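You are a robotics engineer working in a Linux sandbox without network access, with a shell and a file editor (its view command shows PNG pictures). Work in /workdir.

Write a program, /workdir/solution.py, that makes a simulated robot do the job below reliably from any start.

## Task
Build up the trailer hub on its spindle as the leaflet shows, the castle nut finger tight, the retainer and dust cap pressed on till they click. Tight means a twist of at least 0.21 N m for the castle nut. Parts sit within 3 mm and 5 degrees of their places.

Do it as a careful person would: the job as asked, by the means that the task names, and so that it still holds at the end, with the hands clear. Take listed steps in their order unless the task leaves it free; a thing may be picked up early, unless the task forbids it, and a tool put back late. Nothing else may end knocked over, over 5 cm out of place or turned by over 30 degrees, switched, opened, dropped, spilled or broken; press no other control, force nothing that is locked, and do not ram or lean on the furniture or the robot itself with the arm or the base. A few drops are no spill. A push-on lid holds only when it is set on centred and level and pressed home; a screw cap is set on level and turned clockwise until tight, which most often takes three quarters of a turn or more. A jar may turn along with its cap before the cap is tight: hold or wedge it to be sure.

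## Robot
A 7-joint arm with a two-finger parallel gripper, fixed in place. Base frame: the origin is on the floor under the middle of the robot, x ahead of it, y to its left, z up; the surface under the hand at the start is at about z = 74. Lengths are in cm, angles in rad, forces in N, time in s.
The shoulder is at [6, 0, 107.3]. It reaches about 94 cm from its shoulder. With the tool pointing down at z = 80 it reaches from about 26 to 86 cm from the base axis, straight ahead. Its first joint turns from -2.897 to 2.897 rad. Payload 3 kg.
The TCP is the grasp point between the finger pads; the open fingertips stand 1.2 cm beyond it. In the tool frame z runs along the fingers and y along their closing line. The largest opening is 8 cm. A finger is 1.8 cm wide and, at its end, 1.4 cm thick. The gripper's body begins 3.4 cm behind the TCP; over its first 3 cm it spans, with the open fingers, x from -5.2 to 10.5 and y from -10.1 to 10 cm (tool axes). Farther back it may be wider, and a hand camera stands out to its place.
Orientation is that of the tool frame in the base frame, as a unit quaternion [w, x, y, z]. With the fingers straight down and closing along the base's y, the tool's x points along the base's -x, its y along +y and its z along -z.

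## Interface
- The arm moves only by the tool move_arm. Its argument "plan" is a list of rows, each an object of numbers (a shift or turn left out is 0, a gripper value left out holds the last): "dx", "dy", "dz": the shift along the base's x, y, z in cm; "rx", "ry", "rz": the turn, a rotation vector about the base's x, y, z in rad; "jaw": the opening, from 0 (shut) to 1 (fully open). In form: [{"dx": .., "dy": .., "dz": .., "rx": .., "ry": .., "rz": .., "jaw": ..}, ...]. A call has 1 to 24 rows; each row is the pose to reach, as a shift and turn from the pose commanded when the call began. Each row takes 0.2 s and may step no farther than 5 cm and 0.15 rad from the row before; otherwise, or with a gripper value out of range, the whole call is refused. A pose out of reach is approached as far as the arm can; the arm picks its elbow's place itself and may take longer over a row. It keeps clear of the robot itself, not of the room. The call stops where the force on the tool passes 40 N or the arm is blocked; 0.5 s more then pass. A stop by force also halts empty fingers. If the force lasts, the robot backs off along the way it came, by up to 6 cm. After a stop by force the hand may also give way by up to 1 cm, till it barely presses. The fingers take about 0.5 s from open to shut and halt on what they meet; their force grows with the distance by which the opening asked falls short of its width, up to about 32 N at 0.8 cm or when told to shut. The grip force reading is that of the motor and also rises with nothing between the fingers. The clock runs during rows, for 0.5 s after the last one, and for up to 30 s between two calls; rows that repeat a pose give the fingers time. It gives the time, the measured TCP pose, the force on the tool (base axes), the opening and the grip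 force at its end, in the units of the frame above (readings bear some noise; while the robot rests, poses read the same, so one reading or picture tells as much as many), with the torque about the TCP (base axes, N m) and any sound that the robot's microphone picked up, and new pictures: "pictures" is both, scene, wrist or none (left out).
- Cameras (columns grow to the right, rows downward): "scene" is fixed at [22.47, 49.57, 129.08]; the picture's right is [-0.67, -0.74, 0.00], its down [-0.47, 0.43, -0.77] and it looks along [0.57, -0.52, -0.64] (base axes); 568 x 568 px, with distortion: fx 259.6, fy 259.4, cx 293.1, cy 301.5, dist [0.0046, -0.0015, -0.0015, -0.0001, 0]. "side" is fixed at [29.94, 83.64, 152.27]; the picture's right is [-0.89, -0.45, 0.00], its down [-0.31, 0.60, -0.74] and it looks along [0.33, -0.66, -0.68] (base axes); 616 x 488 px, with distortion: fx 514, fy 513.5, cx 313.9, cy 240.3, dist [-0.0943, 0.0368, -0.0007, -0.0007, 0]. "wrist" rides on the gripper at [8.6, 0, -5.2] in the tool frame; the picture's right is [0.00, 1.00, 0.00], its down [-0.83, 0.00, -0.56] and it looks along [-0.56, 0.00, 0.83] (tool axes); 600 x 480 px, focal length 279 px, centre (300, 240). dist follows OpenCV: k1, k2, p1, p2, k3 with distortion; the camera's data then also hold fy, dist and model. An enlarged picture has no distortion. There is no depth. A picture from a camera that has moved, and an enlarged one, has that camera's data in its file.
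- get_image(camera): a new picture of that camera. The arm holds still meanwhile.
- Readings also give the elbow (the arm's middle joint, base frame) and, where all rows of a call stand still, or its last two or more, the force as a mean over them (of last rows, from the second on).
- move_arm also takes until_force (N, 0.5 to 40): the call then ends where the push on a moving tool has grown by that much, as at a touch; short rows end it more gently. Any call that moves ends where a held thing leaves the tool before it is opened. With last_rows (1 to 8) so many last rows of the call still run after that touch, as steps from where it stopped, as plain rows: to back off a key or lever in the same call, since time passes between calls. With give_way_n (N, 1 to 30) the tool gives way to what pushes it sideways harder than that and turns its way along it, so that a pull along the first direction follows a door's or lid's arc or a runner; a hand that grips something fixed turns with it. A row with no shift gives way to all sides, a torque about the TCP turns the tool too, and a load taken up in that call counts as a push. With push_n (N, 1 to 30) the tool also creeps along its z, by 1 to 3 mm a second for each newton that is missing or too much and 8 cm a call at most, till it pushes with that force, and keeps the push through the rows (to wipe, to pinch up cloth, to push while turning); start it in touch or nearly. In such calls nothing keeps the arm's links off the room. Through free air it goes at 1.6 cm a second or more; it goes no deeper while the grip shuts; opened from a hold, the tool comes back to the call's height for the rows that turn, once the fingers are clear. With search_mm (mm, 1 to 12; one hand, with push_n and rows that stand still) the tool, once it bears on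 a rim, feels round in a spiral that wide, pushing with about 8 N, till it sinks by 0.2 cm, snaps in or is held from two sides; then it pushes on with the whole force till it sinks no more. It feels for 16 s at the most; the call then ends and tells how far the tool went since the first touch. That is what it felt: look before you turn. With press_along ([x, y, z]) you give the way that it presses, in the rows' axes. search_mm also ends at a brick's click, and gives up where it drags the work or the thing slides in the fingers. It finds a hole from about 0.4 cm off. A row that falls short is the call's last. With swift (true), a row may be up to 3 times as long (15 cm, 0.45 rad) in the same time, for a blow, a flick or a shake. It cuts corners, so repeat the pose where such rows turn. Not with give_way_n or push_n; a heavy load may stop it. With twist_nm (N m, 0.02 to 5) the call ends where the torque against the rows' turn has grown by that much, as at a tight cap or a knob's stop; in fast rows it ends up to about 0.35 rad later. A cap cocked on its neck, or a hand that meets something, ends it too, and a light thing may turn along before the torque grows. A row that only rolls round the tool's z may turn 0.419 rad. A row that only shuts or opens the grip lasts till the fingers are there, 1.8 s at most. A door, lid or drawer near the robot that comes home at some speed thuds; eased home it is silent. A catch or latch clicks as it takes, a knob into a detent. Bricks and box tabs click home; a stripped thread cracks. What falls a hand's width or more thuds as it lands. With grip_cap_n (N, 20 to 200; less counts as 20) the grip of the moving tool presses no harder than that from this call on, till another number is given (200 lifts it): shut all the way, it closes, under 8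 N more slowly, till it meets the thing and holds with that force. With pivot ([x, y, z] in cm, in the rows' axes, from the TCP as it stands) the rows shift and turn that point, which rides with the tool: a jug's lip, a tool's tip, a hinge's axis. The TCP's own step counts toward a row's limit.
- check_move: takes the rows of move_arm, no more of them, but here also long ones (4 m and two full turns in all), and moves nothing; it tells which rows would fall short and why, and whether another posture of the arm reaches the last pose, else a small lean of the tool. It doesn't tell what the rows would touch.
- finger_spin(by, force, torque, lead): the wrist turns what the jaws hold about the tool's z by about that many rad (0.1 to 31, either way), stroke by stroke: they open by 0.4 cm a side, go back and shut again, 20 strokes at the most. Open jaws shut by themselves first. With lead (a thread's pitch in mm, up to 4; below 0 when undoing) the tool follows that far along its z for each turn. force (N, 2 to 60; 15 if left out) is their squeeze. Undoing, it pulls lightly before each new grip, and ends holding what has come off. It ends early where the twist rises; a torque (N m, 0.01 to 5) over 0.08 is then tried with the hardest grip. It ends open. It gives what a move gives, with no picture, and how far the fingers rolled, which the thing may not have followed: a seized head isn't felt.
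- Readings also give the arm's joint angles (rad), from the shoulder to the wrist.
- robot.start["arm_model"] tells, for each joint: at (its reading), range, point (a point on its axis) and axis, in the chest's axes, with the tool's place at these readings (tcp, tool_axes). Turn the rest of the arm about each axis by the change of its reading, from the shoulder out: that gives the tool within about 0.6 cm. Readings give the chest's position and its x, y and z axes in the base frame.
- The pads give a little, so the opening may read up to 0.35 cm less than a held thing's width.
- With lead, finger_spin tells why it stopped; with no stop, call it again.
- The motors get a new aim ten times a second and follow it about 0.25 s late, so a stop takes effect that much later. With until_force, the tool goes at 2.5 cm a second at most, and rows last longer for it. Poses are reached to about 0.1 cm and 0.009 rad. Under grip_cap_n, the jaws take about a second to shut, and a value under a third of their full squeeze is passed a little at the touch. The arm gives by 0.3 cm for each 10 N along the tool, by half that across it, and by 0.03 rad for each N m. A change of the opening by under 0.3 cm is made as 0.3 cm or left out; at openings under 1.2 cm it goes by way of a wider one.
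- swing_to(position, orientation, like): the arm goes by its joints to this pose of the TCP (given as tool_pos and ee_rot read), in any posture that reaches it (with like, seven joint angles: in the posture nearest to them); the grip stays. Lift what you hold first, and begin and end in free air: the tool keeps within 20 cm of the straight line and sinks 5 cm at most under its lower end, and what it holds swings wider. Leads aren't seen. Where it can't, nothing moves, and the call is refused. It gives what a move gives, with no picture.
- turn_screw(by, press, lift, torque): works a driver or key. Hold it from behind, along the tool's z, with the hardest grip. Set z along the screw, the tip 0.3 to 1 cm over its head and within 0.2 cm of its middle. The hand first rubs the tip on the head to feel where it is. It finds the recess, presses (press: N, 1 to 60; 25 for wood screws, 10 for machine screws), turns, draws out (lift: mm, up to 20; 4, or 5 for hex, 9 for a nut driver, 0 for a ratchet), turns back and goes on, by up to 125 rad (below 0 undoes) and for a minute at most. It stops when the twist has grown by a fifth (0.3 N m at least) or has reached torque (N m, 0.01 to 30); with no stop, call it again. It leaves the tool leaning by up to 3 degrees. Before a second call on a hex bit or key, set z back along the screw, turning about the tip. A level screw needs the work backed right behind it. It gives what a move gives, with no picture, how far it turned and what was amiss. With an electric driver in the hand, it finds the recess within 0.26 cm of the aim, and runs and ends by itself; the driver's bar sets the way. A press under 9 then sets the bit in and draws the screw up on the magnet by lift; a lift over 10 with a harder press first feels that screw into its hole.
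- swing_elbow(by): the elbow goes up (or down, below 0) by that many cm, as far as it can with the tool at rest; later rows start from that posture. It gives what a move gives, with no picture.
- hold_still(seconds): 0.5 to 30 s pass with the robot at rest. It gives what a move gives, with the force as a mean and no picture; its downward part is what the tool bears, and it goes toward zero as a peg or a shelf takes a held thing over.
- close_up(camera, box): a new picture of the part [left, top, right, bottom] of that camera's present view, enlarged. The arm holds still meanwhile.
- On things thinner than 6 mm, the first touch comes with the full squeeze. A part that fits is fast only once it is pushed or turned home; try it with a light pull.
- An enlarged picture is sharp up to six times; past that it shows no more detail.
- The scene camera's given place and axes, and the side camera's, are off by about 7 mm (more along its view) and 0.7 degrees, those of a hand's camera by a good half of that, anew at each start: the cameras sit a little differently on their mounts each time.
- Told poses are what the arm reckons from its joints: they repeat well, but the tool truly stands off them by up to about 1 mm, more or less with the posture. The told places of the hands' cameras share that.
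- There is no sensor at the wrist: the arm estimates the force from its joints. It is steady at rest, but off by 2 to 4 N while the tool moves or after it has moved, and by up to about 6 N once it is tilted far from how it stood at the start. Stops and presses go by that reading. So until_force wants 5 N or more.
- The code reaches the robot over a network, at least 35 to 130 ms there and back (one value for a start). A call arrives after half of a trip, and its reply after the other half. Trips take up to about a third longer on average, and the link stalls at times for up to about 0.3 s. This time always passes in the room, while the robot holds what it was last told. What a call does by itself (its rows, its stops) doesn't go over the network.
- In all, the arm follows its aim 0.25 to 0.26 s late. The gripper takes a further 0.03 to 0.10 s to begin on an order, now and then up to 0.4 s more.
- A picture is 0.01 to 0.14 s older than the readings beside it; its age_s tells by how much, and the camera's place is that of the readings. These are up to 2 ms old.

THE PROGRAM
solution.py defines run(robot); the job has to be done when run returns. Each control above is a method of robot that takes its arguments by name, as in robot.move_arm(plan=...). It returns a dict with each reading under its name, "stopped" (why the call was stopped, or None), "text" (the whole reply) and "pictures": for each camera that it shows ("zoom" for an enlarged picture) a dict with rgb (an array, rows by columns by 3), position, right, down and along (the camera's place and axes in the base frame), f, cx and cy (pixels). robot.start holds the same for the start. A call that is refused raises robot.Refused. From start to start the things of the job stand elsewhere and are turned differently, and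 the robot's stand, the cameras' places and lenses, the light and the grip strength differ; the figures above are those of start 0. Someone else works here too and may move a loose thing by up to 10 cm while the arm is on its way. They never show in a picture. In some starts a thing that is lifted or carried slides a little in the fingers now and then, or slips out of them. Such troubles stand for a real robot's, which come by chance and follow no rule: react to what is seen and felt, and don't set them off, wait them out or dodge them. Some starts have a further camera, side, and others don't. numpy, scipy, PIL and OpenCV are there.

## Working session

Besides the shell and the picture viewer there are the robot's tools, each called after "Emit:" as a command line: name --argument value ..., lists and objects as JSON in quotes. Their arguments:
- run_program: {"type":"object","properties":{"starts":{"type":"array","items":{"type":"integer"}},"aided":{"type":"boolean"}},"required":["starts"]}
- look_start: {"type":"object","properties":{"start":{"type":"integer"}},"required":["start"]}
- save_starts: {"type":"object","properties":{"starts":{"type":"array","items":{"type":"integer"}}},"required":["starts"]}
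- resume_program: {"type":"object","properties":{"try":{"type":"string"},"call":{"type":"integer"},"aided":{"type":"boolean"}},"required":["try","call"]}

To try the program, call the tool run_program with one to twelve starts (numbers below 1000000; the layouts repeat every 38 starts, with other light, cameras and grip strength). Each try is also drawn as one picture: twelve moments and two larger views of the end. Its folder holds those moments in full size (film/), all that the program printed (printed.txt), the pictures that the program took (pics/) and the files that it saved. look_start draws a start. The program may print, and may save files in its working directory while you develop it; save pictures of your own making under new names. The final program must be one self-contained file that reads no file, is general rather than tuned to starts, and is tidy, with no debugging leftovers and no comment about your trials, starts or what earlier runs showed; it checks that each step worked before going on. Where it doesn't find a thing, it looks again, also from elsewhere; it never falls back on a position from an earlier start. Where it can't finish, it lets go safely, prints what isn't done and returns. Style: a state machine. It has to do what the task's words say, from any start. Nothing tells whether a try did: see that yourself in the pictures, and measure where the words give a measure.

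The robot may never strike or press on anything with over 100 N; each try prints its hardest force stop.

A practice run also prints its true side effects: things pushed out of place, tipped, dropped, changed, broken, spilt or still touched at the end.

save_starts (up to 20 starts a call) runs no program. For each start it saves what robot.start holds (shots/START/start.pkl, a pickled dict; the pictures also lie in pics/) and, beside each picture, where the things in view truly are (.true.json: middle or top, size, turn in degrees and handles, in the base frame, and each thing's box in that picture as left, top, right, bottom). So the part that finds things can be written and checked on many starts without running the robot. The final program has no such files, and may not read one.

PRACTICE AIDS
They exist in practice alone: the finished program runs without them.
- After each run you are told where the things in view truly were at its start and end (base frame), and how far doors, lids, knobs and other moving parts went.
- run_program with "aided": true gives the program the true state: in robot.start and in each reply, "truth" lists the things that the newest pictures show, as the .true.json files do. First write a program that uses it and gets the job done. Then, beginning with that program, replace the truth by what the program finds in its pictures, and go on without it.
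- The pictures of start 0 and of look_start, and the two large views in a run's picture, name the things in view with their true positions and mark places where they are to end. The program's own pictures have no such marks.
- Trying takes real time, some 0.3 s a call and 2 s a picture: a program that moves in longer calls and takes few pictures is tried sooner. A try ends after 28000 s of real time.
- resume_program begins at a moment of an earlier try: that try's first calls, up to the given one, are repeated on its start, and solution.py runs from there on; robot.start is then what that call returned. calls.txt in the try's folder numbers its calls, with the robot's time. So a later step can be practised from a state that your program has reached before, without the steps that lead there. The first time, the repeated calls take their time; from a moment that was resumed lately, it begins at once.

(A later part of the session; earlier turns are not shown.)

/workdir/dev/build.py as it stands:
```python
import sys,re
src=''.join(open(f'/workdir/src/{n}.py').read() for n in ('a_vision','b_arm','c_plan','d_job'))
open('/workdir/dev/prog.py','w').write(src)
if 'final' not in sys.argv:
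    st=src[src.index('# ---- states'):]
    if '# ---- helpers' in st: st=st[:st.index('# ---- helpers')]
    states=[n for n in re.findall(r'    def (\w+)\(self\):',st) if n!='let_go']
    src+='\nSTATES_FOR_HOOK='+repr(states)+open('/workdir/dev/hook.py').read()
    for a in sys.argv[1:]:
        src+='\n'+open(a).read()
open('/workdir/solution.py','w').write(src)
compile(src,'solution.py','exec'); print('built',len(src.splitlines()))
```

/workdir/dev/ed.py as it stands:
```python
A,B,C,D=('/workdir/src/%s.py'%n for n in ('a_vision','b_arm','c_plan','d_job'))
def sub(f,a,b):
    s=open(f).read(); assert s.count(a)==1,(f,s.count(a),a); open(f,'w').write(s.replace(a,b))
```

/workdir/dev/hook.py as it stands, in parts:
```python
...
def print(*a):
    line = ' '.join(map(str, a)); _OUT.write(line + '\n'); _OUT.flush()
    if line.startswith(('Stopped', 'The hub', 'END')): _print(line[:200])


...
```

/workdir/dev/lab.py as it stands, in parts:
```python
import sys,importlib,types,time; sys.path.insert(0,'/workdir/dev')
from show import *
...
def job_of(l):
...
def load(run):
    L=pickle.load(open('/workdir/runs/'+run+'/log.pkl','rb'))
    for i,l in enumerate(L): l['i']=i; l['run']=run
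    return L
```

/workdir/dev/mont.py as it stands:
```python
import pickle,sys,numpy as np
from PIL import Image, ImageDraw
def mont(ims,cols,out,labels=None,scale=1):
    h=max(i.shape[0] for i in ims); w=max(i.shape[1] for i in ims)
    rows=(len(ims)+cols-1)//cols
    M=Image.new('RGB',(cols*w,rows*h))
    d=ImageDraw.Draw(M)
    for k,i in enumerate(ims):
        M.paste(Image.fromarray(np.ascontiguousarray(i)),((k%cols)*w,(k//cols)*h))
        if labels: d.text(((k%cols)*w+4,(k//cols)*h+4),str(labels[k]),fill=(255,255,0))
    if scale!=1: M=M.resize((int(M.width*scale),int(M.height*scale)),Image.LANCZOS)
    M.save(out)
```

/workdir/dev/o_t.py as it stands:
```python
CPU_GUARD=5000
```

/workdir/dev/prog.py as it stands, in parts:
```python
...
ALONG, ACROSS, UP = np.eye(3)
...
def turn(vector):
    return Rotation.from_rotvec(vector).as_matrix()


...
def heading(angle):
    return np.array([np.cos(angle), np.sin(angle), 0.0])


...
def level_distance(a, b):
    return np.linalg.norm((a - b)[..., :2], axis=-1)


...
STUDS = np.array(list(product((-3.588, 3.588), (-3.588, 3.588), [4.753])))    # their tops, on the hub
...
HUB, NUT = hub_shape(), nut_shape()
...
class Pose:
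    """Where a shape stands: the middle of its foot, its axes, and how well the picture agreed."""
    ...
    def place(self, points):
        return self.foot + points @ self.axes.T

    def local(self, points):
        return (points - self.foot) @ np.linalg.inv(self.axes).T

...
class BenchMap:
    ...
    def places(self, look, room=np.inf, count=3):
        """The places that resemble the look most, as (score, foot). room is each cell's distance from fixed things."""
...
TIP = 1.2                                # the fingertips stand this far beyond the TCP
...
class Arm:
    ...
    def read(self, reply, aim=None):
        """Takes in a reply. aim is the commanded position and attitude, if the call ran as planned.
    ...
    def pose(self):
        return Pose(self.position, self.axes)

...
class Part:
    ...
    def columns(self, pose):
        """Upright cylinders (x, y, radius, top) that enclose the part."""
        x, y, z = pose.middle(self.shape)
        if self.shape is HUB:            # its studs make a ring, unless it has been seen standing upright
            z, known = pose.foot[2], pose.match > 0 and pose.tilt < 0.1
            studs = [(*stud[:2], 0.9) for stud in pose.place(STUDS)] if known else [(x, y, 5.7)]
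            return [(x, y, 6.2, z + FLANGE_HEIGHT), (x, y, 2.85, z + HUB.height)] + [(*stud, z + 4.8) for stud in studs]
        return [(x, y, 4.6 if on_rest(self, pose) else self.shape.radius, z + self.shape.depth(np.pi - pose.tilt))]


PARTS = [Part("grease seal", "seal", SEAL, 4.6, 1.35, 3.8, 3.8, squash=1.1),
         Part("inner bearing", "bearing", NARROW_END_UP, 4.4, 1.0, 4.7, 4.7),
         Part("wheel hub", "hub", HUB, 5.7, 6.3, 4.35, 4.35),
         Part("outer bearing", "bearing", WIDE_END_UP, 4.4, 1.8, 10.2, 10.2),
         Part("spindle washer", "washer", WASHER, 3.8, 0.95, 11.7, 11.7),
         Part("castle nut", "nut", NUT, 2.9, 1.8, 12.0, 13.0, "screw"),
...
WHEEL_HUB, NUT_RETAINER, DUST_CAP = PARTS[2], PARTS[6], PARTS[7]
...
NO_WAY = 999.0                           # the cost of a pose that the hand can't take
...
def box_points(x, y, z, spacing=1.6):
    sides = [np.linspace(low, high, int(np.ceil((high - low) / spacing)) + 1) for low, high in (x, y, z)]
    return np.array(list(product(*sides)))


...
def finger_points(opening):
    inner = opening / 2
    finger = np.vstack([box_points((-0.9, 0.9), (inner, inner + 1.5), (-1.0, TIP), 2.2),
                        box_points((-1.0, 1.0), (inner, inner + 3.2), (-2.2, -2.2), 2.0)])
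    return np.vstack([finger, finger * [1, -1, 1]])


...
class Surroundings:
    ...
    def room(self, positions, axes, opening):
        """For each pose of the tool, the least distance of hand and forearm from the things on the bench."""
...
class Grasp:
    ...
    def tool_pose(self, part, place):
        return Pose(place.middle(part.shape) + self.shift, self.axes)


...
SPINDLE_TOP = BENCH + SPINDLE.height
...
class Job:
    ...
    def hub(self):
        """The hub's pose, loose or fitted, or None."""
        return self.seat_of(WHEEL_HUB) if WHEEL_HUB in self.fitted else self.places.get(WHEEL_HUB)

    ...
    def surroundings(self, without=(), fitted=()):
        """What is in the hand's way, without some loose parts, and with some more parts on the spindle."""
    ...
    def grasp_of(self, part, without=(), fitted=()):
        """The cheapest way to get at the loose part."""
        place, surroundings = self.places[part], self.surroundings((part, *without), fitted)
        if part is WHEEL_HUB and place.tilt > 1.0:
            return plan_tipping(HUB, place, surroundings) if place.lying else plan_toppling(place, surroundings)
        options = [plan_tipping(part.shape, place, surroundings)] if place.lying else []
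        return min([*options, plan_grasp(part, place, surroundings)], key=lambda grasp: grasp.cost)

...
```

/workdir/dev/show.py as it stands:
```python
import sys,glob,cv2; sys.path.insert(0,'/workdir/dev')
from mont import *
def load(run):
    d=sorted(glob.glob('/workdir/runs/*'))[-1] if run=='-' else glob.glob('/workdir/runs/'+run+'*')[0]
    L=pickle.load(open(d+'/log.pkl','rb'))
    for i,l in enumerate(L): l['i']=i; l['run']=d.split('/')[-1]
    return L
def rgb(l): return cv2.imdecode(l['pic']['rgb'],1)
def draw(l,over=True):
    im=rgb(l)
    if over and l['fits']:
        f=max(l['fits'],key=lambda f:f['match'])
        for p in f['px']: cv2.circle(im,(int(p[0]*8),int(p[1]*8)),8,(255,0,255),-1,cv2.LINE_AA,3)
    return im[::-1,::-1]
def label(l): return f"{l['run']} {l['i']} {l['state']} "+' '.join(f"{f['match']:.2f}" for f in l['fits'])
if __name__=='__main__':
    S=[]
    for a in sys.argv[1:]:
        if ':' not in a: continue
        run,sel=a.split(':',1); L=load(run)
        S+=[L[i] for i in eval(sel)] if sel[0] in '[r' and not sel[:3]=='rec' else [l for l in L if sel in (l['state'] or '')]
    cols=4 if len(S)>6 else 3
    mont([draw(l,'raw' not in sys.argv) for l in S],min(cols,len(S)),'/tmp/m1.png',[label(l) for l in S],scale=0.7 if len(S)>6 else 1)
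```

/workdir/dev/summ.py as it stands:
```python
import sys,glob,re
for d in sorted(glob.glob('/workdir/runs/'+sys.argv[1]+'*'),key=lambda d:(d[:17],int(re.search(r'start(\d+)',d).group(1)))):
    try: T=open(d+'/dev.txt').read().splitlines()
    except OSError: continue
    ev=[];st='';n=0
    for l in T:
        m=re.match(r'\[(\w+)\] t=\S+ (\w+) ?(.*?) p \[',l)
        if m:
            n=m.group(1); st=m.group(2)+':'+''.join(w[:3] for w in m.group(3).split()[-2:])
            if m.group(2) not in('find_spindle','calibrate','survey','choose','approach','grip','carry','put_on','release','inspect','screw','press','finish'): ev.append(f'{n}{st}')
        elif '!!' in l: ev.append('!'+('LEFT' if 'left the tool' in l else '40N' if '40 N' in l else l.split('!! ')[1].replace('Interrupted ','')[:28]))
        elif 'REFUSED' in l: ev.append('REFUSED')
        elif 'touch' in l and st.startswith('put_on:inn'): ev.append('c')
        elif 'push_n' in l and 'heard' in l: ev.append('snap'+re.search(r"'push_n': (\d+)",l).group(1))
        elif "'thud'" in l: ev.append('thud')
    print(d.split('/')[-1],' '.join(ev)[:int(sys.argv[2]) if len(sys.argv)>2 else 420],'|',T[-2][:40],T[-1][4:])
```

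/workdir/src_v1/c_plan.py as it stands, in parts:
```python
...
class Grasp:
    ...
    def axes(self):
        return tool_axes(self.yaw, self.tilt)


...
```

```bash
cd /workdir && ls runs | tail -3 && diff -r src src_v6 | head -120; python dev/show.py "110_start140:[2,13,24]" raw
```

```text
108_start205
109_start205
110_start140
diff -r src/a_vision.py src_v6/a_vision.py
137,139d136
< STUDS = np.array(list(product((-3.588, 3.588), (-3.588, 3.588), [4.753])))    # their tops, on the hub
< 
< 
142c139
<     edges += [ring(0.492, z, x, y, 16) for x, y, z in STUDS]
---
>     edges += [ring(0.492, 4.753, x, y, 16) for x, y in product((-3.588, 3.588), repeat=2)]
diff -r src/c_plan.py src_v6/c_plan.py
32,35c32,33
<         if self.shape is HUB:            # its studs make a ring, unless it has been seen standing upright
<             z, known = pose.foot[2], pose.match > 0 and pose.tilt < 0.1
<             studs = [(*stud[:2], 0.9) for stud in pose.place(STUDS)] if known else [(x, y, 5.7)]
<             return [(x, y, 6.2, z + FLANGE_HEIGHT), (x, y, 2.85, z + HUB.height)] + [(*stud, z + 4.8) for stud in studs]
---
>         if self.shape is HUB:
>             return [(x, y, radius, pose.foot[2] + top) for radius, top in ((6.2, 2.0), (5.7, 4.8), (2.85, 8.0))]
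48c46
< PLATE_HEIGHT, FLANGE_HEIGHT = 0.8, 2.0
---
> PLATE_HEIGHT, FLANGE_HEIGHT = 0.5, 2.0
141,144c139
<             gap = np.where((out > 0) & (over > 0), np.hypot(out, over), np.maximum(out, over))
<             if radius < 1.3:             # no point lies far inside a thin post, and yet it stops the hand
<                 gap = np.minimum(gap, 4 * gap)
<             gaps = np.minimum(gaps, gap)
---
>             gaps = np.minimum(gaps, np.where((out > 0) & (over > 0), np.hypot(out, over), np.maximum(out, over)))
197,198c192
<     too_askew = askew > (0.55 if on_rest(part, pose) else 0.3)
<     able &= ~too_askew | (0.1 < np.sin(pose.tilt) < 0.6)    # a part that just leans gives way to the fingers
---
>     able &= askew < (0.55 if on_rest(part, pose) else 0.3)
213,214c207,208
<     cost = (2 * ~plain + 4 * np.abs(tilts) + 3 * np.maximum(shorts, 0) + 5 * askew + 8 * too_askew
<             + 12 * left_over + 0.3 * np.abs(wrap(yaws - bearing(middle))) + NO_WAY * ~able)
---
>     cost = (2 * ~plain + 4 * np.abs(tilts) + 3 * np.maximum(shorts, 0) + 5 * askew + 12 * left_over
>             + 0.3 * np.abs(wrap(yaws - bearing(middle))) + NO_WAY * ~able)
diff -r src/d_job.py src_v6/d_job.py
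34d33
<         self.seen_fitted = {}            # how the fitted ones were seen to sit
89,90c88
<         seen = self.seen_fitted.get(part, self.spindle)
<         return Pose(self.spindle.foot + part.seat * UP, turn(seen.yaw * UP), seen.match)
---
>         return Pose(self.spindle.foot + part.seat * UP)
109c107
<         columns += [(*corner[:2], 1.6, BENCH + PLATE_HEIGHT)
---
>         columns += [(*corner[:2], 1.6, BENCH + 0.8)
407c405
<         part, place = self.part, self.places[self.part]
---
>         part, place = self.part, self.places.pop(self.part)
412d409
<         del self.places[part]
527d523
<                 self.seen_fitted[part] = pose
582,583c578
<         """Lowers the open fingers round the part and shuts them on it. If they don't get all the way down,
<         they may still take its top, or at least shove it off what it leans on."""
---
>         """Lowers the open fingers round the part and shuts them on it."""
587,588c582
<             arm.go(arm.position + 0.15 * UP)
<             self.grasp.direct = False
---
>             raise Interrupted("the fingers met something")
625c619
<         with suppress(Exception):
---
>         with suppress(GiveUp, Interrupted, self.robot.Refused):
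```

View /tmp/m1.png

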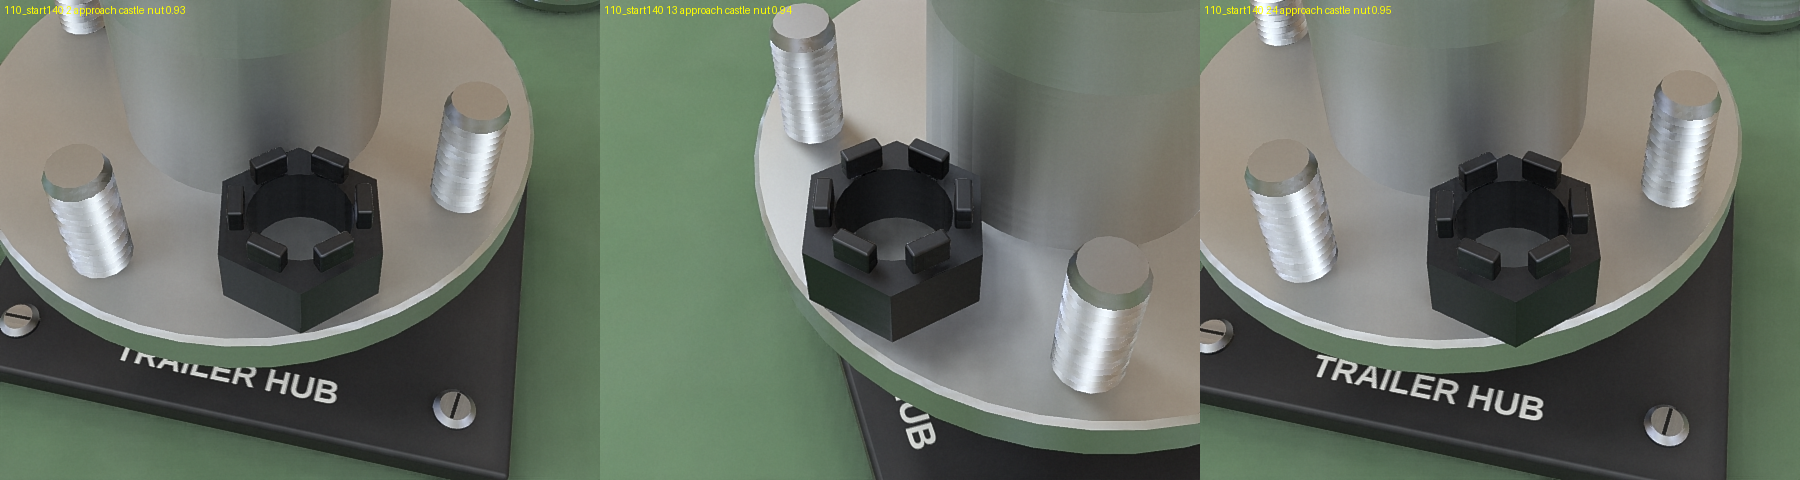

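```bash
cd /workdir && python - <<'E'
import sys; sys.path.insert(0,'/workdir/dev')
from ed import *
sub(C,"(inner, inner + 1.5), (-1.0, TIP), 2.2)","(inner, inner + 1.5), (-1.0, TIP), 0.9)")
sub(C,"[(*stud[:2], 0.9) for","[(*stud[:2], 0.7) for")
E
python dev/build.py; cat > /tmp/t3.py <<'E'
import sys; sys.path.insert(0,'/workdir/dev')
from lab import *
L=load('102_start140'); l=L[159]; j,v=job_of(l); f=max(l['fits'],key=lambda f:f['match']); part=PARTS[5]
h=[f for e in L[:159] if (e['state'] or '').startswith('inspect wheel') for f in e['fits']][-1]; j.seen_fitted={WHEEL_HUB:Pose(h['foot'],h['axes'],h['match'])}
p=j.places[part]=Pose(f['foot'],f['axes'],0.9)
for k in range(6):
    t=time.time(); g=j.grasp_of(part); hand=g.tool_pose(part,p); s=j.surroundings([part])
    print(f'cost {g.cost:.1f} shift',g.shift,'z',g.axes[:,2],'y',g.axes[:,1],'room %.2f'%s.room(hand.foot[None],hand.axes[None],part.opening)[0],'studs in tool',hand.local(j.hub.place(STUDS))[:2].round(1).tolist(),round(time.time()-t,2))
    j.failed.append(hand)
E
python /tmp/t3.py
```

```text
built 1738
cost 23.3 shift [-0.11 -0.38  0.91] z [ 0.03  0.11 -0.99] y [-0.96  0.29  0.  ] room -0.50 studs in tool [[1.5, -2.9, -1.0], [-3.9, 1.7, -0.4]] 0.18
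cost 29.3 shift [-0.11 -0.38  0.91] z [ 0.03  0.11 -0.99] y [-0.96  0.29  0.  ] room -0.50 studs in tool [[1.5, -2.9, -1.0], [-3.9, 1.7, -0.4]] 0.18
cost 32.2 shift [0.   0.   0.91] z [ 0.  0. -1.] y [-0.47  0.88  0.  ] room -1.31 studs in tool [[-0.7, -3.5, -0.8], [-1.2, 3.7, -0.8]] 0.18
cost 33.2 shift [-0.68  0.42  0.91] z [ 0.35 -0.21 -0.91] y [0.52 0.85 0.  ] room -0.94 studs in tool [[-4.1, -1.2, 0.9], [1.3, 2.9, -1.5]] 0.17
cost 33.8 shift [-0.68  0.42  0.91] z [ 0.36 -0.22 -0.9 ] y [-0.52 -0.85  0.  ] room -0.95 studs in tool [[4.1, 1.2, 1.0], [-1.2, -2.9, -1.5]] 0.18
cost 35.0 shift [0.   0.   0.91] z [ 0.  0. -1.] y [ 0.47 -0.88  0.  ] room -1.45 studs in tool [[0.7, 3.5, -0.8], [1.2, -3.7, -0.8]] 0.22
```

```bash
cd /workdir && cat > /tmp/t4.py <<'E'
import sys; sys.path.insert(0,'/workdir/dev')
from lab import *
L=load('102_start140'); l=L[159]; j,v=job_of(l); g=np.random.default_rng(0)
def real(hand,part,hub):
    inner=part.opening/2
    f=np.vstack([box_points((-0.9,0.9),(inner,inner+1.4),(-1.0,TIP),0.25),box_points((-1,1),(inner,inner+3.2),(-2.2,-2.2),0.3)]); f=np.vstack([f,f*[1,-1,1],box_points((-3.2,3.2),(-10,10),(-3.4,-3.4),0.4)])
    p=hand.place(f); z=hub.foot[2]; worst=9
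    for x,y,r,top in [(*hub.foot[:2],2.85,z+8),(*hub.foot[:2],0.95,SPINDLE_TOP)]+[(*s[:2],0.5,z+4.75) for s in hub.place(STUDS)]:
        worst=min(worst,np.maximum(np.hypot(p[:,0]-x,p[:,1]-y)-r,p[:,2]-top).min())
    return worst
for part in (PARTS[3],PARTS[4],PARTS[5],PARTS[6]):
    res={True:[],False:[]}
    while len(res[True])<14:
        hub=Pose(j.spindle.foot+WHEEL_HUB.seat*UP,turn(g.uniform(0,6.3)*UP),0.9); r=g.uniform(2.9+part.width/2,6.0)
        foot=hub.foot+r*heading(g.uniform(0,6.3))+2.05*UP
        if level_distance(hub.place(STUDS),foot).min()<0.55+part.width/2: continue
        j.places={part:Pose(foot,turn(g.uniform(0,6.3)*UP),0.9)}
        for known in res:
            j.seen_fitted={WHEEL_HUB:hub} if known else {}; j.failed=[]; ok=False
            for k in range(6):
                gr=j.grasp_of(part)
                if gr.cost>=NO_WAY: break
                hand=gr.tool_pose(part,j.places[part]); j.failed.append(hand)
                if real(hand,part,hub)>-0.05: ok=True; break
            res[known].append(ok)
    print(part.name,{k:f'{sum(x)}/{len(x)}' for k,x in res.items()},flush=True)
E
timeout 550 python /tmp/t4.py
```

```text
outer bearing {True: '14/14', False: '14/14'}
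spindle washer {True: '8/14', False: '8/14'}
castle nut {True: '10/14', False: '8/14'}
nut retainer {True: '13/14', False: '12/14'}
```

```bash
cd /workdir && cp src_v6/a_vision.py src/ && python - <<'E'
import sys; sys.path.insert(0,'/workdir/dev')
from ed import *
sub(C,"(-1.0, TIP), 0.9)","(-1.0, TIP), 2.2)")
s=open(C).read(); a=s.index("        if self.shape is HUB:            # its studs"); b=s.index("        return [(x, y, 4.6 if on_rest")
open(C,'w').write(s[:a]+'''        if self.shape is HUB:
            return [(x, y, radius, pose.foot[2] + top) for radius, top in ((6.2, 2.0), (5.7, 4.8), (2.85, 8.0))]
'''+s[b:])
sub(C,"# no point lies far inside a thin post, and yet it stops the hand","# no point lies far inside the thin spindle, and yet it stops the hand")
sub(D,"        self.seen_fitted = {}            # how the fitted ones were seen to sit\n","")
sub(D,'''        seen = self.seen_fitted.get(part, self.spindle)
        return Pose(self.spindle.foot + part.seat * UP, turn(seen.yaw * UP), seen.match)
''','''        return Pose(self.spindle.foot + part.seat * UP)
''')
sub(D,"                self.seen_fitted[part] = pose\n","")
E
sed -i 's/^HUBSEEN=.*/HUBSEEN="pass"/' dev/resume.py; diff -r src_v6 src; python dev/build.py dev/o_t.py; awk 'length>120' dev/prog.py
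```

```text
diff -r src_v6/c_plan.py src/c_plan.py
46c46
< PLATE_HEIGHT, FLANGE_HEIGHT = 0.5, 2.0
---
> PLATE_HEIGHT, FLANGE_HEIGHT = 0.8, 2.0
139c139,142
<             gaps = np.minimum(gaps, np.where((out > 0) & (over > 0), np.hypot(out, over), np.maximum(out, over)))
---
>             gap = np.where((out > 0) & (over > 0), np.hypot(out, over), np.maximum(out, over))
>             if radius < 1.3:             # no point lies far inside the thin spindle, and yet it stops the hand
>                 gap = np.minimum(gap, 4 * gap)
>             gaps = np.minimum(gaps, gap)
192c195,196
<     able &= askew < (0.55 if on_rest(part, pose) else 0.3)
---
>     too_askew = askew > (0.55 if on_rest(part, pose) else 0.3)
>     able &= ~too_askew | (0.1 < np.sin(pose.tilt) < 0.6)    # a part that just leans gives way to the fingers
207,208c211,212
<     cost = (2 * ~plain + 4 * np.abs(tilts) + 3 * np.maximum(shorts, 0) + 5 * askew + 12 * left_over
<             + 0.3 * np.abs(wrap(yaws - bearing(middle))) + NO_WAY * ~able)
---
>     cost = (2 * ~plain + 4 * np.abs(tilts) + 3 * np.maximum(shorts, 0) + 5 * askew + 8 * too_askew
>             + 12 * left_over + 0.3 * np.abs(wrap(yaws - bearing(middle))) + NO_WAY * ~able)
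diff -r src_v6/d_job.py src/d_job.py
107c107
<         columns += [(*corner[:2], 1.6, BENCH + 0.8)
---
>         columns += [(*corner[:2], 1.6, BENCH + PLATE_HEIGHT)
405c405
<         part, place = self.part, self.places.pop(self.part)
---
>         part, place = self.part, self.places[self.part]
409a410
>         del self.places[part]
578c579,580
<         """Lowers the open fingers round the part and shuts them on it."""
---
>         """Lowers the open fingers round the part and shuts them on it. If they don't get all the way down,
>         they may still take its top, or at least shove it off what it leans on."""
582c584,585
<             raise Interrupted("the fingers met something")
---
>             arm.go(arm.position + 0.15 * UP)
>             self.grasp.direct = False
619c622
<         with suppress(GiveUp, Interrupted, self.robot.Refused):
---
>         with suppress(Exception):
built 1732
```

Emit:
run_program --starts '[211,212,213,214,215,216,217,228,229,230,231,232]'

```text
start 211: the program ran to its end; ended at 521 s after 239 calls; force stops 0; side effects: none; picture: runs/111_start211/film.png
truly, at the start (base frame, cm): grease seal middle [42.3, 31.0, 74.4], turned 123.0 degrees; taper bearing middle [54.3, 30.7, 74.7], turned 31.0 degrees; wheel hub middle [72.6, 42.3, 78.0], turned -177.0 degrees; taper bearing middle [65.7, 2.0, 74.8], turned 72.0 degrees; spindle washer middle [61.2, -6.1, 75.7], turned 89.0 degrees; castle nut middle [54.0, 22.5, 74.9], turned -8.0 degrees; nut retainer middle [51.9, 10.7, 74.5], turned -117.0 degrees; dust cap middle [75.2, 30.2, 75.6], turned 51.0 degrees; washer rest middle [61.2, -6.1, 74.8], turned -1.0 degrees
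truly, at the end (base frame, cm): grease seal middle [63.0, 20.0, 78.2], turned 98.0 degrees; taper bearing middle [63.0, 20.0, 79.5], turned -45.0 degrees; wheel hub middle [63.0, 20.0, 82.4], turned -161.0 degrees; taper bearing middle [63.0, 20.0, 85.0], turned 25.0 degrees; spindle washer middle [62.9, 20.0, 85.9], turned 113.0 degrees; castle nut middle [63.0, 20.0, 86.9], turned -90.0 degrees; nut retainer middle [63.0, 20.0, 88.0], turned -125.0 degrees; dust cap middle [63.0, 20.0, 87.4], turned 77.0 degrees; leaflet middle [93.9, 23.8, 87.3], turned -97.0 degrees; washer rest middle [61.2, -6.1, 74.8], turned -1.0 degrees
The hub is built up.
END t 521.3 calls 239 pictures 63 cpu 45

start 212: the program ran to its end; ended at 499 s after 239 calls; force stops 0; side effects: none; picture: runs/111_start212/film.png
truly, at the start (base frame, cm): grease seal middle [59.9, 8.1, 74.4], turned 150.0 degrees; taper bearing middle [52.6, 28.3, 74.7], turned -110.0 degrees; wheel hub middle [65.3, 42.1, 78.0], turned -152.0 degrees; taper bearing middle [64.2, 0.7, 74.8], turned 73.0 degrees; spindle washer middle [67.8, -12.4, 75.7], turned 84.0 degrees; castle nut middle [47.4, -0.9, 74.9], turned -147.0 degrees; nut retainer middle [52.6, 10.5, 74.5], turned 149.0 degrees; dust cap middle [75.7, 28.5, 75.6], turned -155.0 degrees
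truly, at the end (base frame, cm): grease seal middle [68.0, 20.0, 78.2], turned 155.0 degrees; taper bearing middle [68.0, 20.0, 79.5], turned -130.0 degrees; wheel hub middle [68.0, 20.0, 82.4], turned -163.0 degrees; taper bearing middle [68.0, 20.0, 85.0], turned 77.0 degrees; spindle washer middle [68.1, 20.0, 85.9], turned 121.0 degrees; castle nut middle [68.0, 20.0, 86.9], turned 132.0 degrees; nut retainer middle [68.0, 20.0, 88.0], turned 153.0 degrees; dust cap middle [68.0, 20.0, 87.5], turned -150.0 degrees; leaflet middle [94.5, 14.4, 87.3], turned -87.0 degrees
The hub is built up.
END t 499.0 calls 239 pictures 63 cpu 44

start 213: the program ran to its end; ended at 619 s after 319 calls; force stops 0; side effects: none; picture: runs/111_start213/film.png
truly, at the start (base frame, cm): grease seal middle [49.9, 25.4, 74.4], turned 87.0 degrees; taper bearing middle [58.5, 48.8, 74.7], turned 111.0 degrees; wheel hub middle [72.8, 38.4, 78.0], turned -168.0 degrees; taper bearing middle [67.7, -1.2, 74.8], turned 60.0 degrees; spindle washer middle [49.1, 0.0, 75.7], turned 52.0 degrees; castle nut middle [49.9, 16.4, 74.9], turned 165.0 degrees; nut retainer middle [78.7, 14.8, 74.5], turned 67.0 degrees; dust cap middle [72.0, 22.3, 75.6], turned -113.0 degrees
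truly, at the end (base frame, cm): grease seal middle [63.0, 20.0, 78.2], turned 90.0 degrees; taper bearing middle [63.0, 20.0, 79.5], turned 45.0 degrees; wheel hub middle [63.0, 20.0, 82.4], turned -161.0 degrees; taper bearing middle [63.0, 20.0, 85.0], turned 78.0 degrees; spindle washer middle [63.0, 20.0, 85.9], turned 110.0 degrees; castle nut middle [63.0, 20.0, 86.9], turned 156.0 degrees; nut retainer middle [63.0, 20.0, 88.0], turned 95.0 degrees; dust cap middle [63.0, 20.0, 87.4], turned -95.0 degrees; leaflet middle [93.1, 12.1, 87.3], turned -89.0 degrees; washer rest middle [49.1, 0.0, 74.8], turned -38.0 degrees
The hub is built up.
END t 619.3 calls 319 pictures 84 cpu 57

start 214: the program ran to its end; ended at 552 s after 267 calls; force stops 0; side effects: none; picture: runs/111_start214/film.png
truly, at the start (base frame, cm): grease seal middle [30.9, 48.3, 74.4], turned 81.0 degrees; taper bearing middle [72.7, 45.6, 74.7], turned -60.0 degrees; wheel hub middle [57.9, 55.4, 78.0], turned 155.0 degrees; taper bearing middle [76.1, 21.4, 74.8], turned 108.0 degrees; spindle washer middle [66.9, 13.7, 75.7], turned 114.0 degrees; castle nut middle [58.6, 23.8, 74.9], turned -93.0 degrees; nut retainer middle [85.5, 13.1, 74.5], turned 2.0 degrees; dust cap middle [51.5, 41.1, 75.6], turned 110.0 degrees
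truly, at the end (base frame, cm): grease seal middle [65.8, 37.5, 78.2], turned 64.0 degrees; taper bearing middle [65.8, 37.5, 79.5], turned 112.0 degrees; wheel hub middle [65.8, 37.5, 82.4], turned 122.0 degrees; taper bearing middle [65.8, 37.5, 85.0], turned 120.0 degrees; spindle washer middle [65.7, 37.4, 85.9], turned 123.0 degrees; castle nut middle [65.8, 37.5, 86.9], turned -129.0 degrees; nut retainer middle [65.8, 37.5, 88.0], turned 19.0 degrees; dust cap middle [65.8, 37.5, 87.4], turned 130.0 degrees; leaflet middle [93.6, 54.9, 87.3], turned -48.0 degrees; washer rest middle [66.9, 13.7, 74.8], turned 24.0 degrees
The hub is built up.
END t 552.1 calls 267 pictures 70 cpu 48

start 215: the program ran to its end; ended at 585 s after 298 calls; force stops 0; side effects: none; picture: runs/111_start215/film.png
truly, at the start (base frame, cm): grease seal middle [37.2, 49.8, 74.4], turned 16.0 degrees; taper bearing middle [32.7, 66.1, 74.7], turned 28.0 degrees; wheel hub middle [38.6, 80.7, 78.0], turned 155.0 degrees; taper bearing middle [59.7, 38.8, 74.8], turned 98.0 degrees; spindle washer middle [70.3, 30.6, 75.7], turned 140.0 degrees; castle nut middle [43.1, 44.4, 74.9], turned -171.0 degrees; nut retainer middle [62.1, 55.0, 74.5], turned -69.0 degrees; dust cap middle [50.7, 68.1, 75.6], turned 68.0 degrees
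truly, at the end (base frame, cm): grease seal middle [51.6, 51.6, 78.2], turned -1.0 degrees; taper bearing middle [51.6, 51.6, 79.5], turned 9.0 degrees; wheel hub middle [51.6, 51.6, 82.4], turned 138.0 degrees; taper bearing middle [51.6, 51.6, 85.0], turned 51.0 degrees; spindle washer middle [51.6, 51.7, 85.9], turned 141.0 degrees; castle nut middle [51.6, 51.6, 86.9], turned -105.0 degrees; nut retainer middle [51.6, 51.6, 88.0], turned 147.0 degrees; dust cap middle [51.6, 51.6, 87.5], turned -135.0 degrees; leaflet middle [75.3, 71.5, 87.3], turned -43.0 degrees
The hub is built up.
END t 585.4 calls 298 pictures 76 cpu 55

start 216: the program ran to its end; ended at 487 s after 224 calls; force stops 0; side effects: none; picture: runs/111_start216/film.png
truly, at the start (base frame, cm): grease seal middle [72.0, 41.4, 74.4], turned -75.0 degrees; taper bearing middle [77.6, 25.7, 74.7], turned -119.0 degrees; wheel hub middle [51.4, 37.4, 78.0], turned -56.0 degrees; taper bearing middle [66.3, 11.6, 74.8], turned 92.0 degrees; spindle washer middle [43.6, 2.1, 75.7], turned 77.0 degrees; castle nut middle [49.3, 17.5, 74.9], turned 166.0 degrees; nut retainer middle [57.6, 1.5, 74.5], turned -10.0 degrees; dust cap middle [78.8, 17.5, 75.6], turned -12.0 degrees; washer rest middle [43.6, 2.1, 74.8], turned -13.0 degrees
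truly, at the end (base frame, cm): grease seal middle [63.0, 25.0, 78.2], turned -78.0 degrees; taper bearing middle [63.0, 25.0, 79.5], turned -67.0 degrees; wheel hub middle [63.0, 25.0, 82.3], turned -66.0 degrees; taper bearing middle [63.0, 25.0, 85.0], turned 15.0 degrees; spindle washer middle [63.1, 25.0, 85.9], turned 114.0 degrees; castle nut middle [63.0, 25.0, 86.9], turned 149.0 degrees; nut retainer middle [63.0, 25.0, 88.0], turned 9.0 degrees; dust cap middle [63.0, 25.0, 87.4], turned 12.0 degrees; leaflet middle [94.6, 25.2, 87.3], turned -90.0 degrees
The hub is built up.
END t 486.6 calls 224 pictures 61 cpu 67

start 217: the program ran to its end; ended at 518 s after 243 calls; force stops 0; side effects: none; picture: runs/111_start217/film.png
truly, at the start (base frame, cm): grease seal middle [77.0, 22.0, 74.4], turned 8.0 degrees; taper bearing middle [46.1, 7.5, 74.7], turned -151.0 degrees; wheel hub middle [57.2, 28.2, 78.0], turned -84.0 degrees; taper bearing middle [52.2, -1.9, 74.8], turned 80.0 degrees; spindle washer middle [54.8, -12.3, 75.7], turned 118.0 degrees; castle nut middle [75.2, 7.2, 74.9], turned -13.0 degrees; nut retainer middle [79.6, -12.0, 74.5], turned -42.0 degrees; dust cap middle [65.9, -3.1, 75.6], turned -142.0 degrees
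truly, at the end (base frame, cm): grease seal middle [63.0, 10.0, 78.2], turned 3.0 degrees; taper bearing middle [63.0, 10.0, 79.5], turned -157.0 degrees; wheel hub middle [63.0, 10.0, 82.4], turned -80.0 degrees; taper bearing middle [63.0, 10.0, 85.0], turned 32.0 degrees; spindle washer middle [63.0, 10.0, 85.9], turned 101.0 degrees; castle nut middle [63.0, 10.0, 86.9], turned -153.0 degrees; nut retainer middle [63.0, 10.0, 88.0], turned -36.0 degrees; dust cap middle [63.0, 10.0, 87.4], turned 141.0 degrees; leaflet middle [94.5, 17.3, 87.3], turned -89.0 degrees; washer rest middle [54.8, -12.3, 74.8], turned 28.0 degrees
The hub is built up.
END t 517.6 calls 243 pictures 63 cpu 45

start 228: the program ran to its end; ended at 662 s after 316 calls; force stops 0; side effects: none; picture: runs/111_start228/film.png
truly, at the start (base frame, cm): grease seal middle [65.9, 40.1, 74.4], turned -76.0 degrees; taper bearing middle [54.8, 38.3, 74.7], turned -135.0 degrees; wheel hub middle [78.3, 21.4, 78.0], turned 174.0 degrees; taper bearing middle [53.0, 20.4, 74.8], turned 64.0 degrees; spindle washer middle [68.8, 8.2, 75.7], turned 73.0 degrees; castle nut middle [72.2, 47.2, 74.9], turned 79.0 degrees; nut retainer middle [51.6, 10.5, 74.5], turned 12.0 degrees; dust cap middle [79.3, 34.3, 75.6], turned 13.0 degrees
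truly, at the end (base frame, cm): grease seal middle [68.0, 25.0, 78.2], turned -111.0 degrees; taper bearing middle [68.0, 25.0, 79.5], turned -157.0 degrees; wheel hub middle [68.0, 25.0, 82.4], turned 22.0 degrees; taper bearing middle [68.0, 25.0, 85.0], turned 65.0 degrees; spindle washer middle [68.0, 25.0, 85.9], turned 121.0 degrees; castle nut middle [68.0, 25.0, 86.9], turned 161.0 degrees; nut retainer middle [68.0, 25.0, 88.0], turned 20.0 degrees; dust cap middle [68.0, 25.0, 87.4], turned -170.0 degrees; washer rest middle [68.8, 8.2, 74.8], turned -17.0 degrees; leaflet middle [100.6, 30.0, 87.3], turned -90.0 degrees
The hub is built up.
END t 662.0 calls 316 pictures 87 cpu 113

start 229: the program ran to its end; ended at 465 s after 221 calls; force stops 0; side effects: none; picture: runs/111_start229/film.png
truly, at the start (base frame, cm): grease seal middle [69.4, 35.8, 74.4], turned 91.0 degrees; taper bearing middle [60.6, 42.9, 74.7], turned -8.0 degrees; wheel hub middle [75.8, 15.2, 78.0], turned 92.0 degrees; taper bearing middle [59.8, 5.8, 74.8], turned 68.0 degrees; spindle washer middle [61.0, -11.3, 75.7], turned 106.0 degrees; castle nut middle [44.8, -8.5, 74.9], turned 111.0 degrees; nut retainer middle [69.5, -5.3, 74.5], turned -105.0 degrees; dust cap middle [48.8, 25.2, 75.6], turned 141.0 degrees
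truly, at the end (base frame, cm): grease seal middle [63.0, 20.0, 78.2], turned 81.0 degrees; taper bearing middle [63.0, 20.0, 79.5], turned -23.0 degrees; wheel hub middle [63.0, 20.0, 82.4], turned -160.0 degrees; taper bearing middle [63.0, 20.0, 85.0], turned 23.0 degrees; spindle washer middle [63.0, 19.9, 85.9], turned 113.0 degrees; castle nut middle [63.0, 20.0, 86.9], turned 160.0 degrees; nut retainer middle [63.0, 20.0, 88.0], turned -85.0 degrees; dust cap middle [63.0, 20.0, 87.4], turned 144.0 degrees; leaflet middle [94.9, 25.5, 87.3], turned -86.0 degrees
The hub is built up.
END t 464.8 calls 221 pictures 59 cpu 41

start 230: the program ran to its end; ended at 562 s after 274 calls; force stops 0; side effects: none; picture: runs/111_start230/film.png
truly, at the start (base frame, cm): grease seal middle [55.1, 32.2, 74.4], turned 101.0 degrees; taper bearing middle [62.5, 47.6, 74.7], turned -86.0 degrees; wheel hub middle [76.5, 46.9, 78.0], turned -140.0 degrees; taper bearing middle [70.5, 10.1, 74.8], turned 80.0 degrees; spindle washer middle [52.8, 9.9, 75.7], turned 76.0 degrees; castle nut middle [85.8, 24.8, 74.9], turned 39.0 degrees; nut retainer middle [83.3, 14.3, 74.5], turned -83.0 degrees; dust cap middle [58.4, 40.2, 75.6], turned 18.0 degrees; washer rest middle [52.8, 9.9, 74.8], turned -14.0 degrees
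truly, at the end (base frame, cm): grease seal middle [68.0, 30.0, 78.2], turned 88.0 degrees; taper bearing middle [68.0, 30.0, 79.5], turned -90.0 degrees; wheel hub middle [68.0, 30.0, 82.4], turned -158.0 degrees; taper bearing middle [68.0, 30.0, 85.0], turned 135.0 degrees; spindle washer middle [68.0, 30.0, 85.9], turned 113.0 degrees; castle nut middle [68.0, 30.0, 86.9], turned 34.0 degrees; nut retainer middle [68.0, 30.0, 88.0], turned -69.0 degrees; dust cap middle [68.0, 30.0, 87.4], turned 67.0 degrees; leaflet middle [99.6, 31.5, 87.3], turned -90.0 degrees; washer rest middle [52.8, 9.9, 74.8], turned -14.0 degrees
The hub is built up.
END t 561.5 calls 274 pictures 71 cpu 52

start 231: the program ran to its end; ended at 923 s after 466 calls; force stops 0; side effects: none; picture: runs/111_start231/film.png
truly, at the start (base frame, cm): grease seal middle [26.3, 52.5, 74.4], turned 145.0 degrees; taper bearing middle [45.5, 38.4, 74.7], turned -41.0 degrees; wheel hub middle [42.9, 67.7, 78.0], turned 139.0 degrees; taper bearing middle [61.6, 29.0, 74.8], turned 113.0 degrees; spindle washer middle [78.9, 23.4, 75.7], turned 103.0 degrees; castle nut middle [80.2, 47.1, 74.9], turned -51.0 degrees; nut retainer middle [53.2, 33.1, 74.5], turned -17.0 degrees; dust cap middle [70.0, 35.1, 75.6], turned -154.0 degrees
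truly, at the end (base frame, cm): grease seal middle [58.7, 44.6, 78.2], turned 117.0 degrees; taper bearing middle [58.7, 44.5, 79.5], turned 94.0 degrees; wheel hub middle [58.7, 44.6, 82.4], turned 129.0 degrees; taper bearing middle [58.7, 44.6, 85.0], turned 64.0 degrees; spindle washer middle [58.6, 44.6, 85.9], turned 130.0 degrees; castle nut middle [58.7, 44.5, 86.9], turned 48.0 degrees; nut retainer middle [58.7, 44.5, 88.0], turned -37.0 degrees; dust cap middle [58.7, 44.6, 87.5], turned -136.0 degrees; leaflet middle [82.2, 67.3, 87.3], turned -44.0 degrees
The hub is built up.
END t 923.0 calls 466 pictures 121 cpu 175

start 232: the program ran to its end; ended at 556 s after 270 calls; force stops 0; side effects: none; picture: runs/111_start232/film.png
truly, at the start (base frame, cm): grease seal middle [66.5, 63.1, 74.4], turned 159.0 degrees; taper bearing middle [45.8, 48.9, 74.7], turned 113.0 degrees; wheel hub middle [71.3, 42.7, 78.0], turned 101.0 degrees; taper bearing middle [64.2, 8.1, 74.8], turned 107.0 degrees; spindle washer middle [50.3, 5.1, 75.7], turned 119.0 degrees; castle nut middle [74.9, 15.2, 74.9], turned 175.0 degrees; nut retainer middle [76.6, 5.9, 74.5], turned 111.0 degrees; dust cap middle [54.9, 16.0, 75.6], turned 9.0 degrees; washer rest middle [50.3, 5.1, 74.8], turned 29.0 degrees
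truly, at the end (base frame, cm): grease seal middle [68.0, 25.0, 78.2], turned 131.0 degrees; taper bearing middle [68.0, 25.0, 79.5], turned 90.0 degrees; wheel hub middle [68.0, 25.0, 82.4], turned 112.0 degrees; taper bearing middle [68.0, 24.9, 85.0], turned 90.0 degrees; spindle washer middle [67.9, 25.0, 85.9], turned 112.0 degrees; castle nut middle [68.0, 25.0, 86.9], turned 42.0 degrees; nut retainer middle [68.0, 25.0, 88.0], turned 128.0 degrees; dust cap middle [68.0, 25.0, 87.4], turned 13.0 degrees; leaflet middle [94.2, 30.1, 87.3], turned -81.0 degrees; washer rest middle [50.3, 5.1, 74.8], turned 29.0 degrees
The hub is built up.
END t 556.0 calls 270 pictures 71 cpu 47
```

```bash
cd /workdir && rm -rf src_v7 && cp -r src src_v7 && python dev/summ.py 111 400 | cut -c1-420; python dev/build.py final && cp solution.py final_v2.py && awk 'length>120' solution.py | wc -l; grep -n -i -E "truth|open\(|pickle|trial|start [0-9]|debug|TODO\b" solution.py | grep -v "self.todo\|todo" ; python -m pyflakes solution.py 2>&1 | head; grep -n "print(" solution.py
```

```text
111_start211 16find_leaflet:gresea 87set_down:casnut snap20 snap20 | The hub is built up. t 521.3 calls 239 pictures 63 cpu 45
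111_start212 16find_leaflet:gresea 87set_down:duscap snap30 snap20 | The hub is built up. t 499.0 calls 239 pictures 63 cpu 44
111_start213 16find_leaflet:gresea c 91set_down:nutret 113set_down:duscap !LEFT 159recover:outbea !LEFT 223recover:casnut snap30 !LEFT 290recover:duscap snap20 | The hub is built up. t 619.3 calls 319 pictures 84 cpu 57
111_start214 16find_leaflet:gresea 68set_down:innbea c 208set_down:nutret snap20 snap10 | The hub is built up. t 552.1 calls 267 pictures 70 cpu 48
111_start215 16find_leaflet:gresea !the part isn't there 37recover:gresea c 100set_down:casnut 121set_down:nutret 142set_down:whehub snap30 snap20 | The hub is built up. t 585.4 calls 298 pictures 76 cpu 55
111_start216 16find_leaflet:gresea snap30 snap20 | The hub is built up. t 486.6 calls 224 pictures 61 cpu 67
111_start217 16find_leaflet:gresea 87set_down:casnut snap30 snap30 | The hub is built up. t 517.6 calls 243 pictures 63 cpu 45
111_start228 16find_leaflet:gresea c c 93set_down:spiwas 186set_down:casnut thud !LEFT 188recover:casnut 208set_down:casnut thud !LEFT 210recover:casnut 230set_down:casnut snap30 snap10 | The hub is built up. t 662.0 calls 316 pictures 87 cpu 113
111_start229 16find_leaflet:gresea snap20 snap30 | The hub is built up. t 464.8 calls 221 pictures 59 cpu 41
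111_start230 16find_leaflet:gresea c 87set_down:casnut 108set_down:whehub !the part isn't there 149recover:outbea snap30 snap30 | The hub is built up. t 561.5 calls 274 pictures 71 cpu 52
111_start231 16find_leaflet:gresea thud !LEFT 41recover:gresea !LEFT 57recover:innbea thud !LEFT 74recover:innbea 90set_down:innbea !LEFT 113recover:innbea thud !LEFT 130recover:innbea c c 174set_down:duscap thud !LEFT 176recover:duscap 194set_down:casnut thud !LEFT 240recover:outbea thud !LEFT 300recover:casnut 319set_down:casnut thud !LEFT 321recover:casnut snap30 390set_down:duscap 415set_down:duscap !LEFT  | The 
111_start232 16find_leaflet:gresea !the part isn't there 38recover:gresea 100set_down:casnut thud !LEFT 191recover:casnut snap20 snap30 | The hub is built up. t 556.0 calls 270 pictures 71 cpu 47
built 1606
0
python3.13: No module named pyflakes
1541:        print("The hub is built up.")
1602:        print(f"Stopped: {reason}. Not fitted: {', '.join(part.name for part in self.todo)}.")
```

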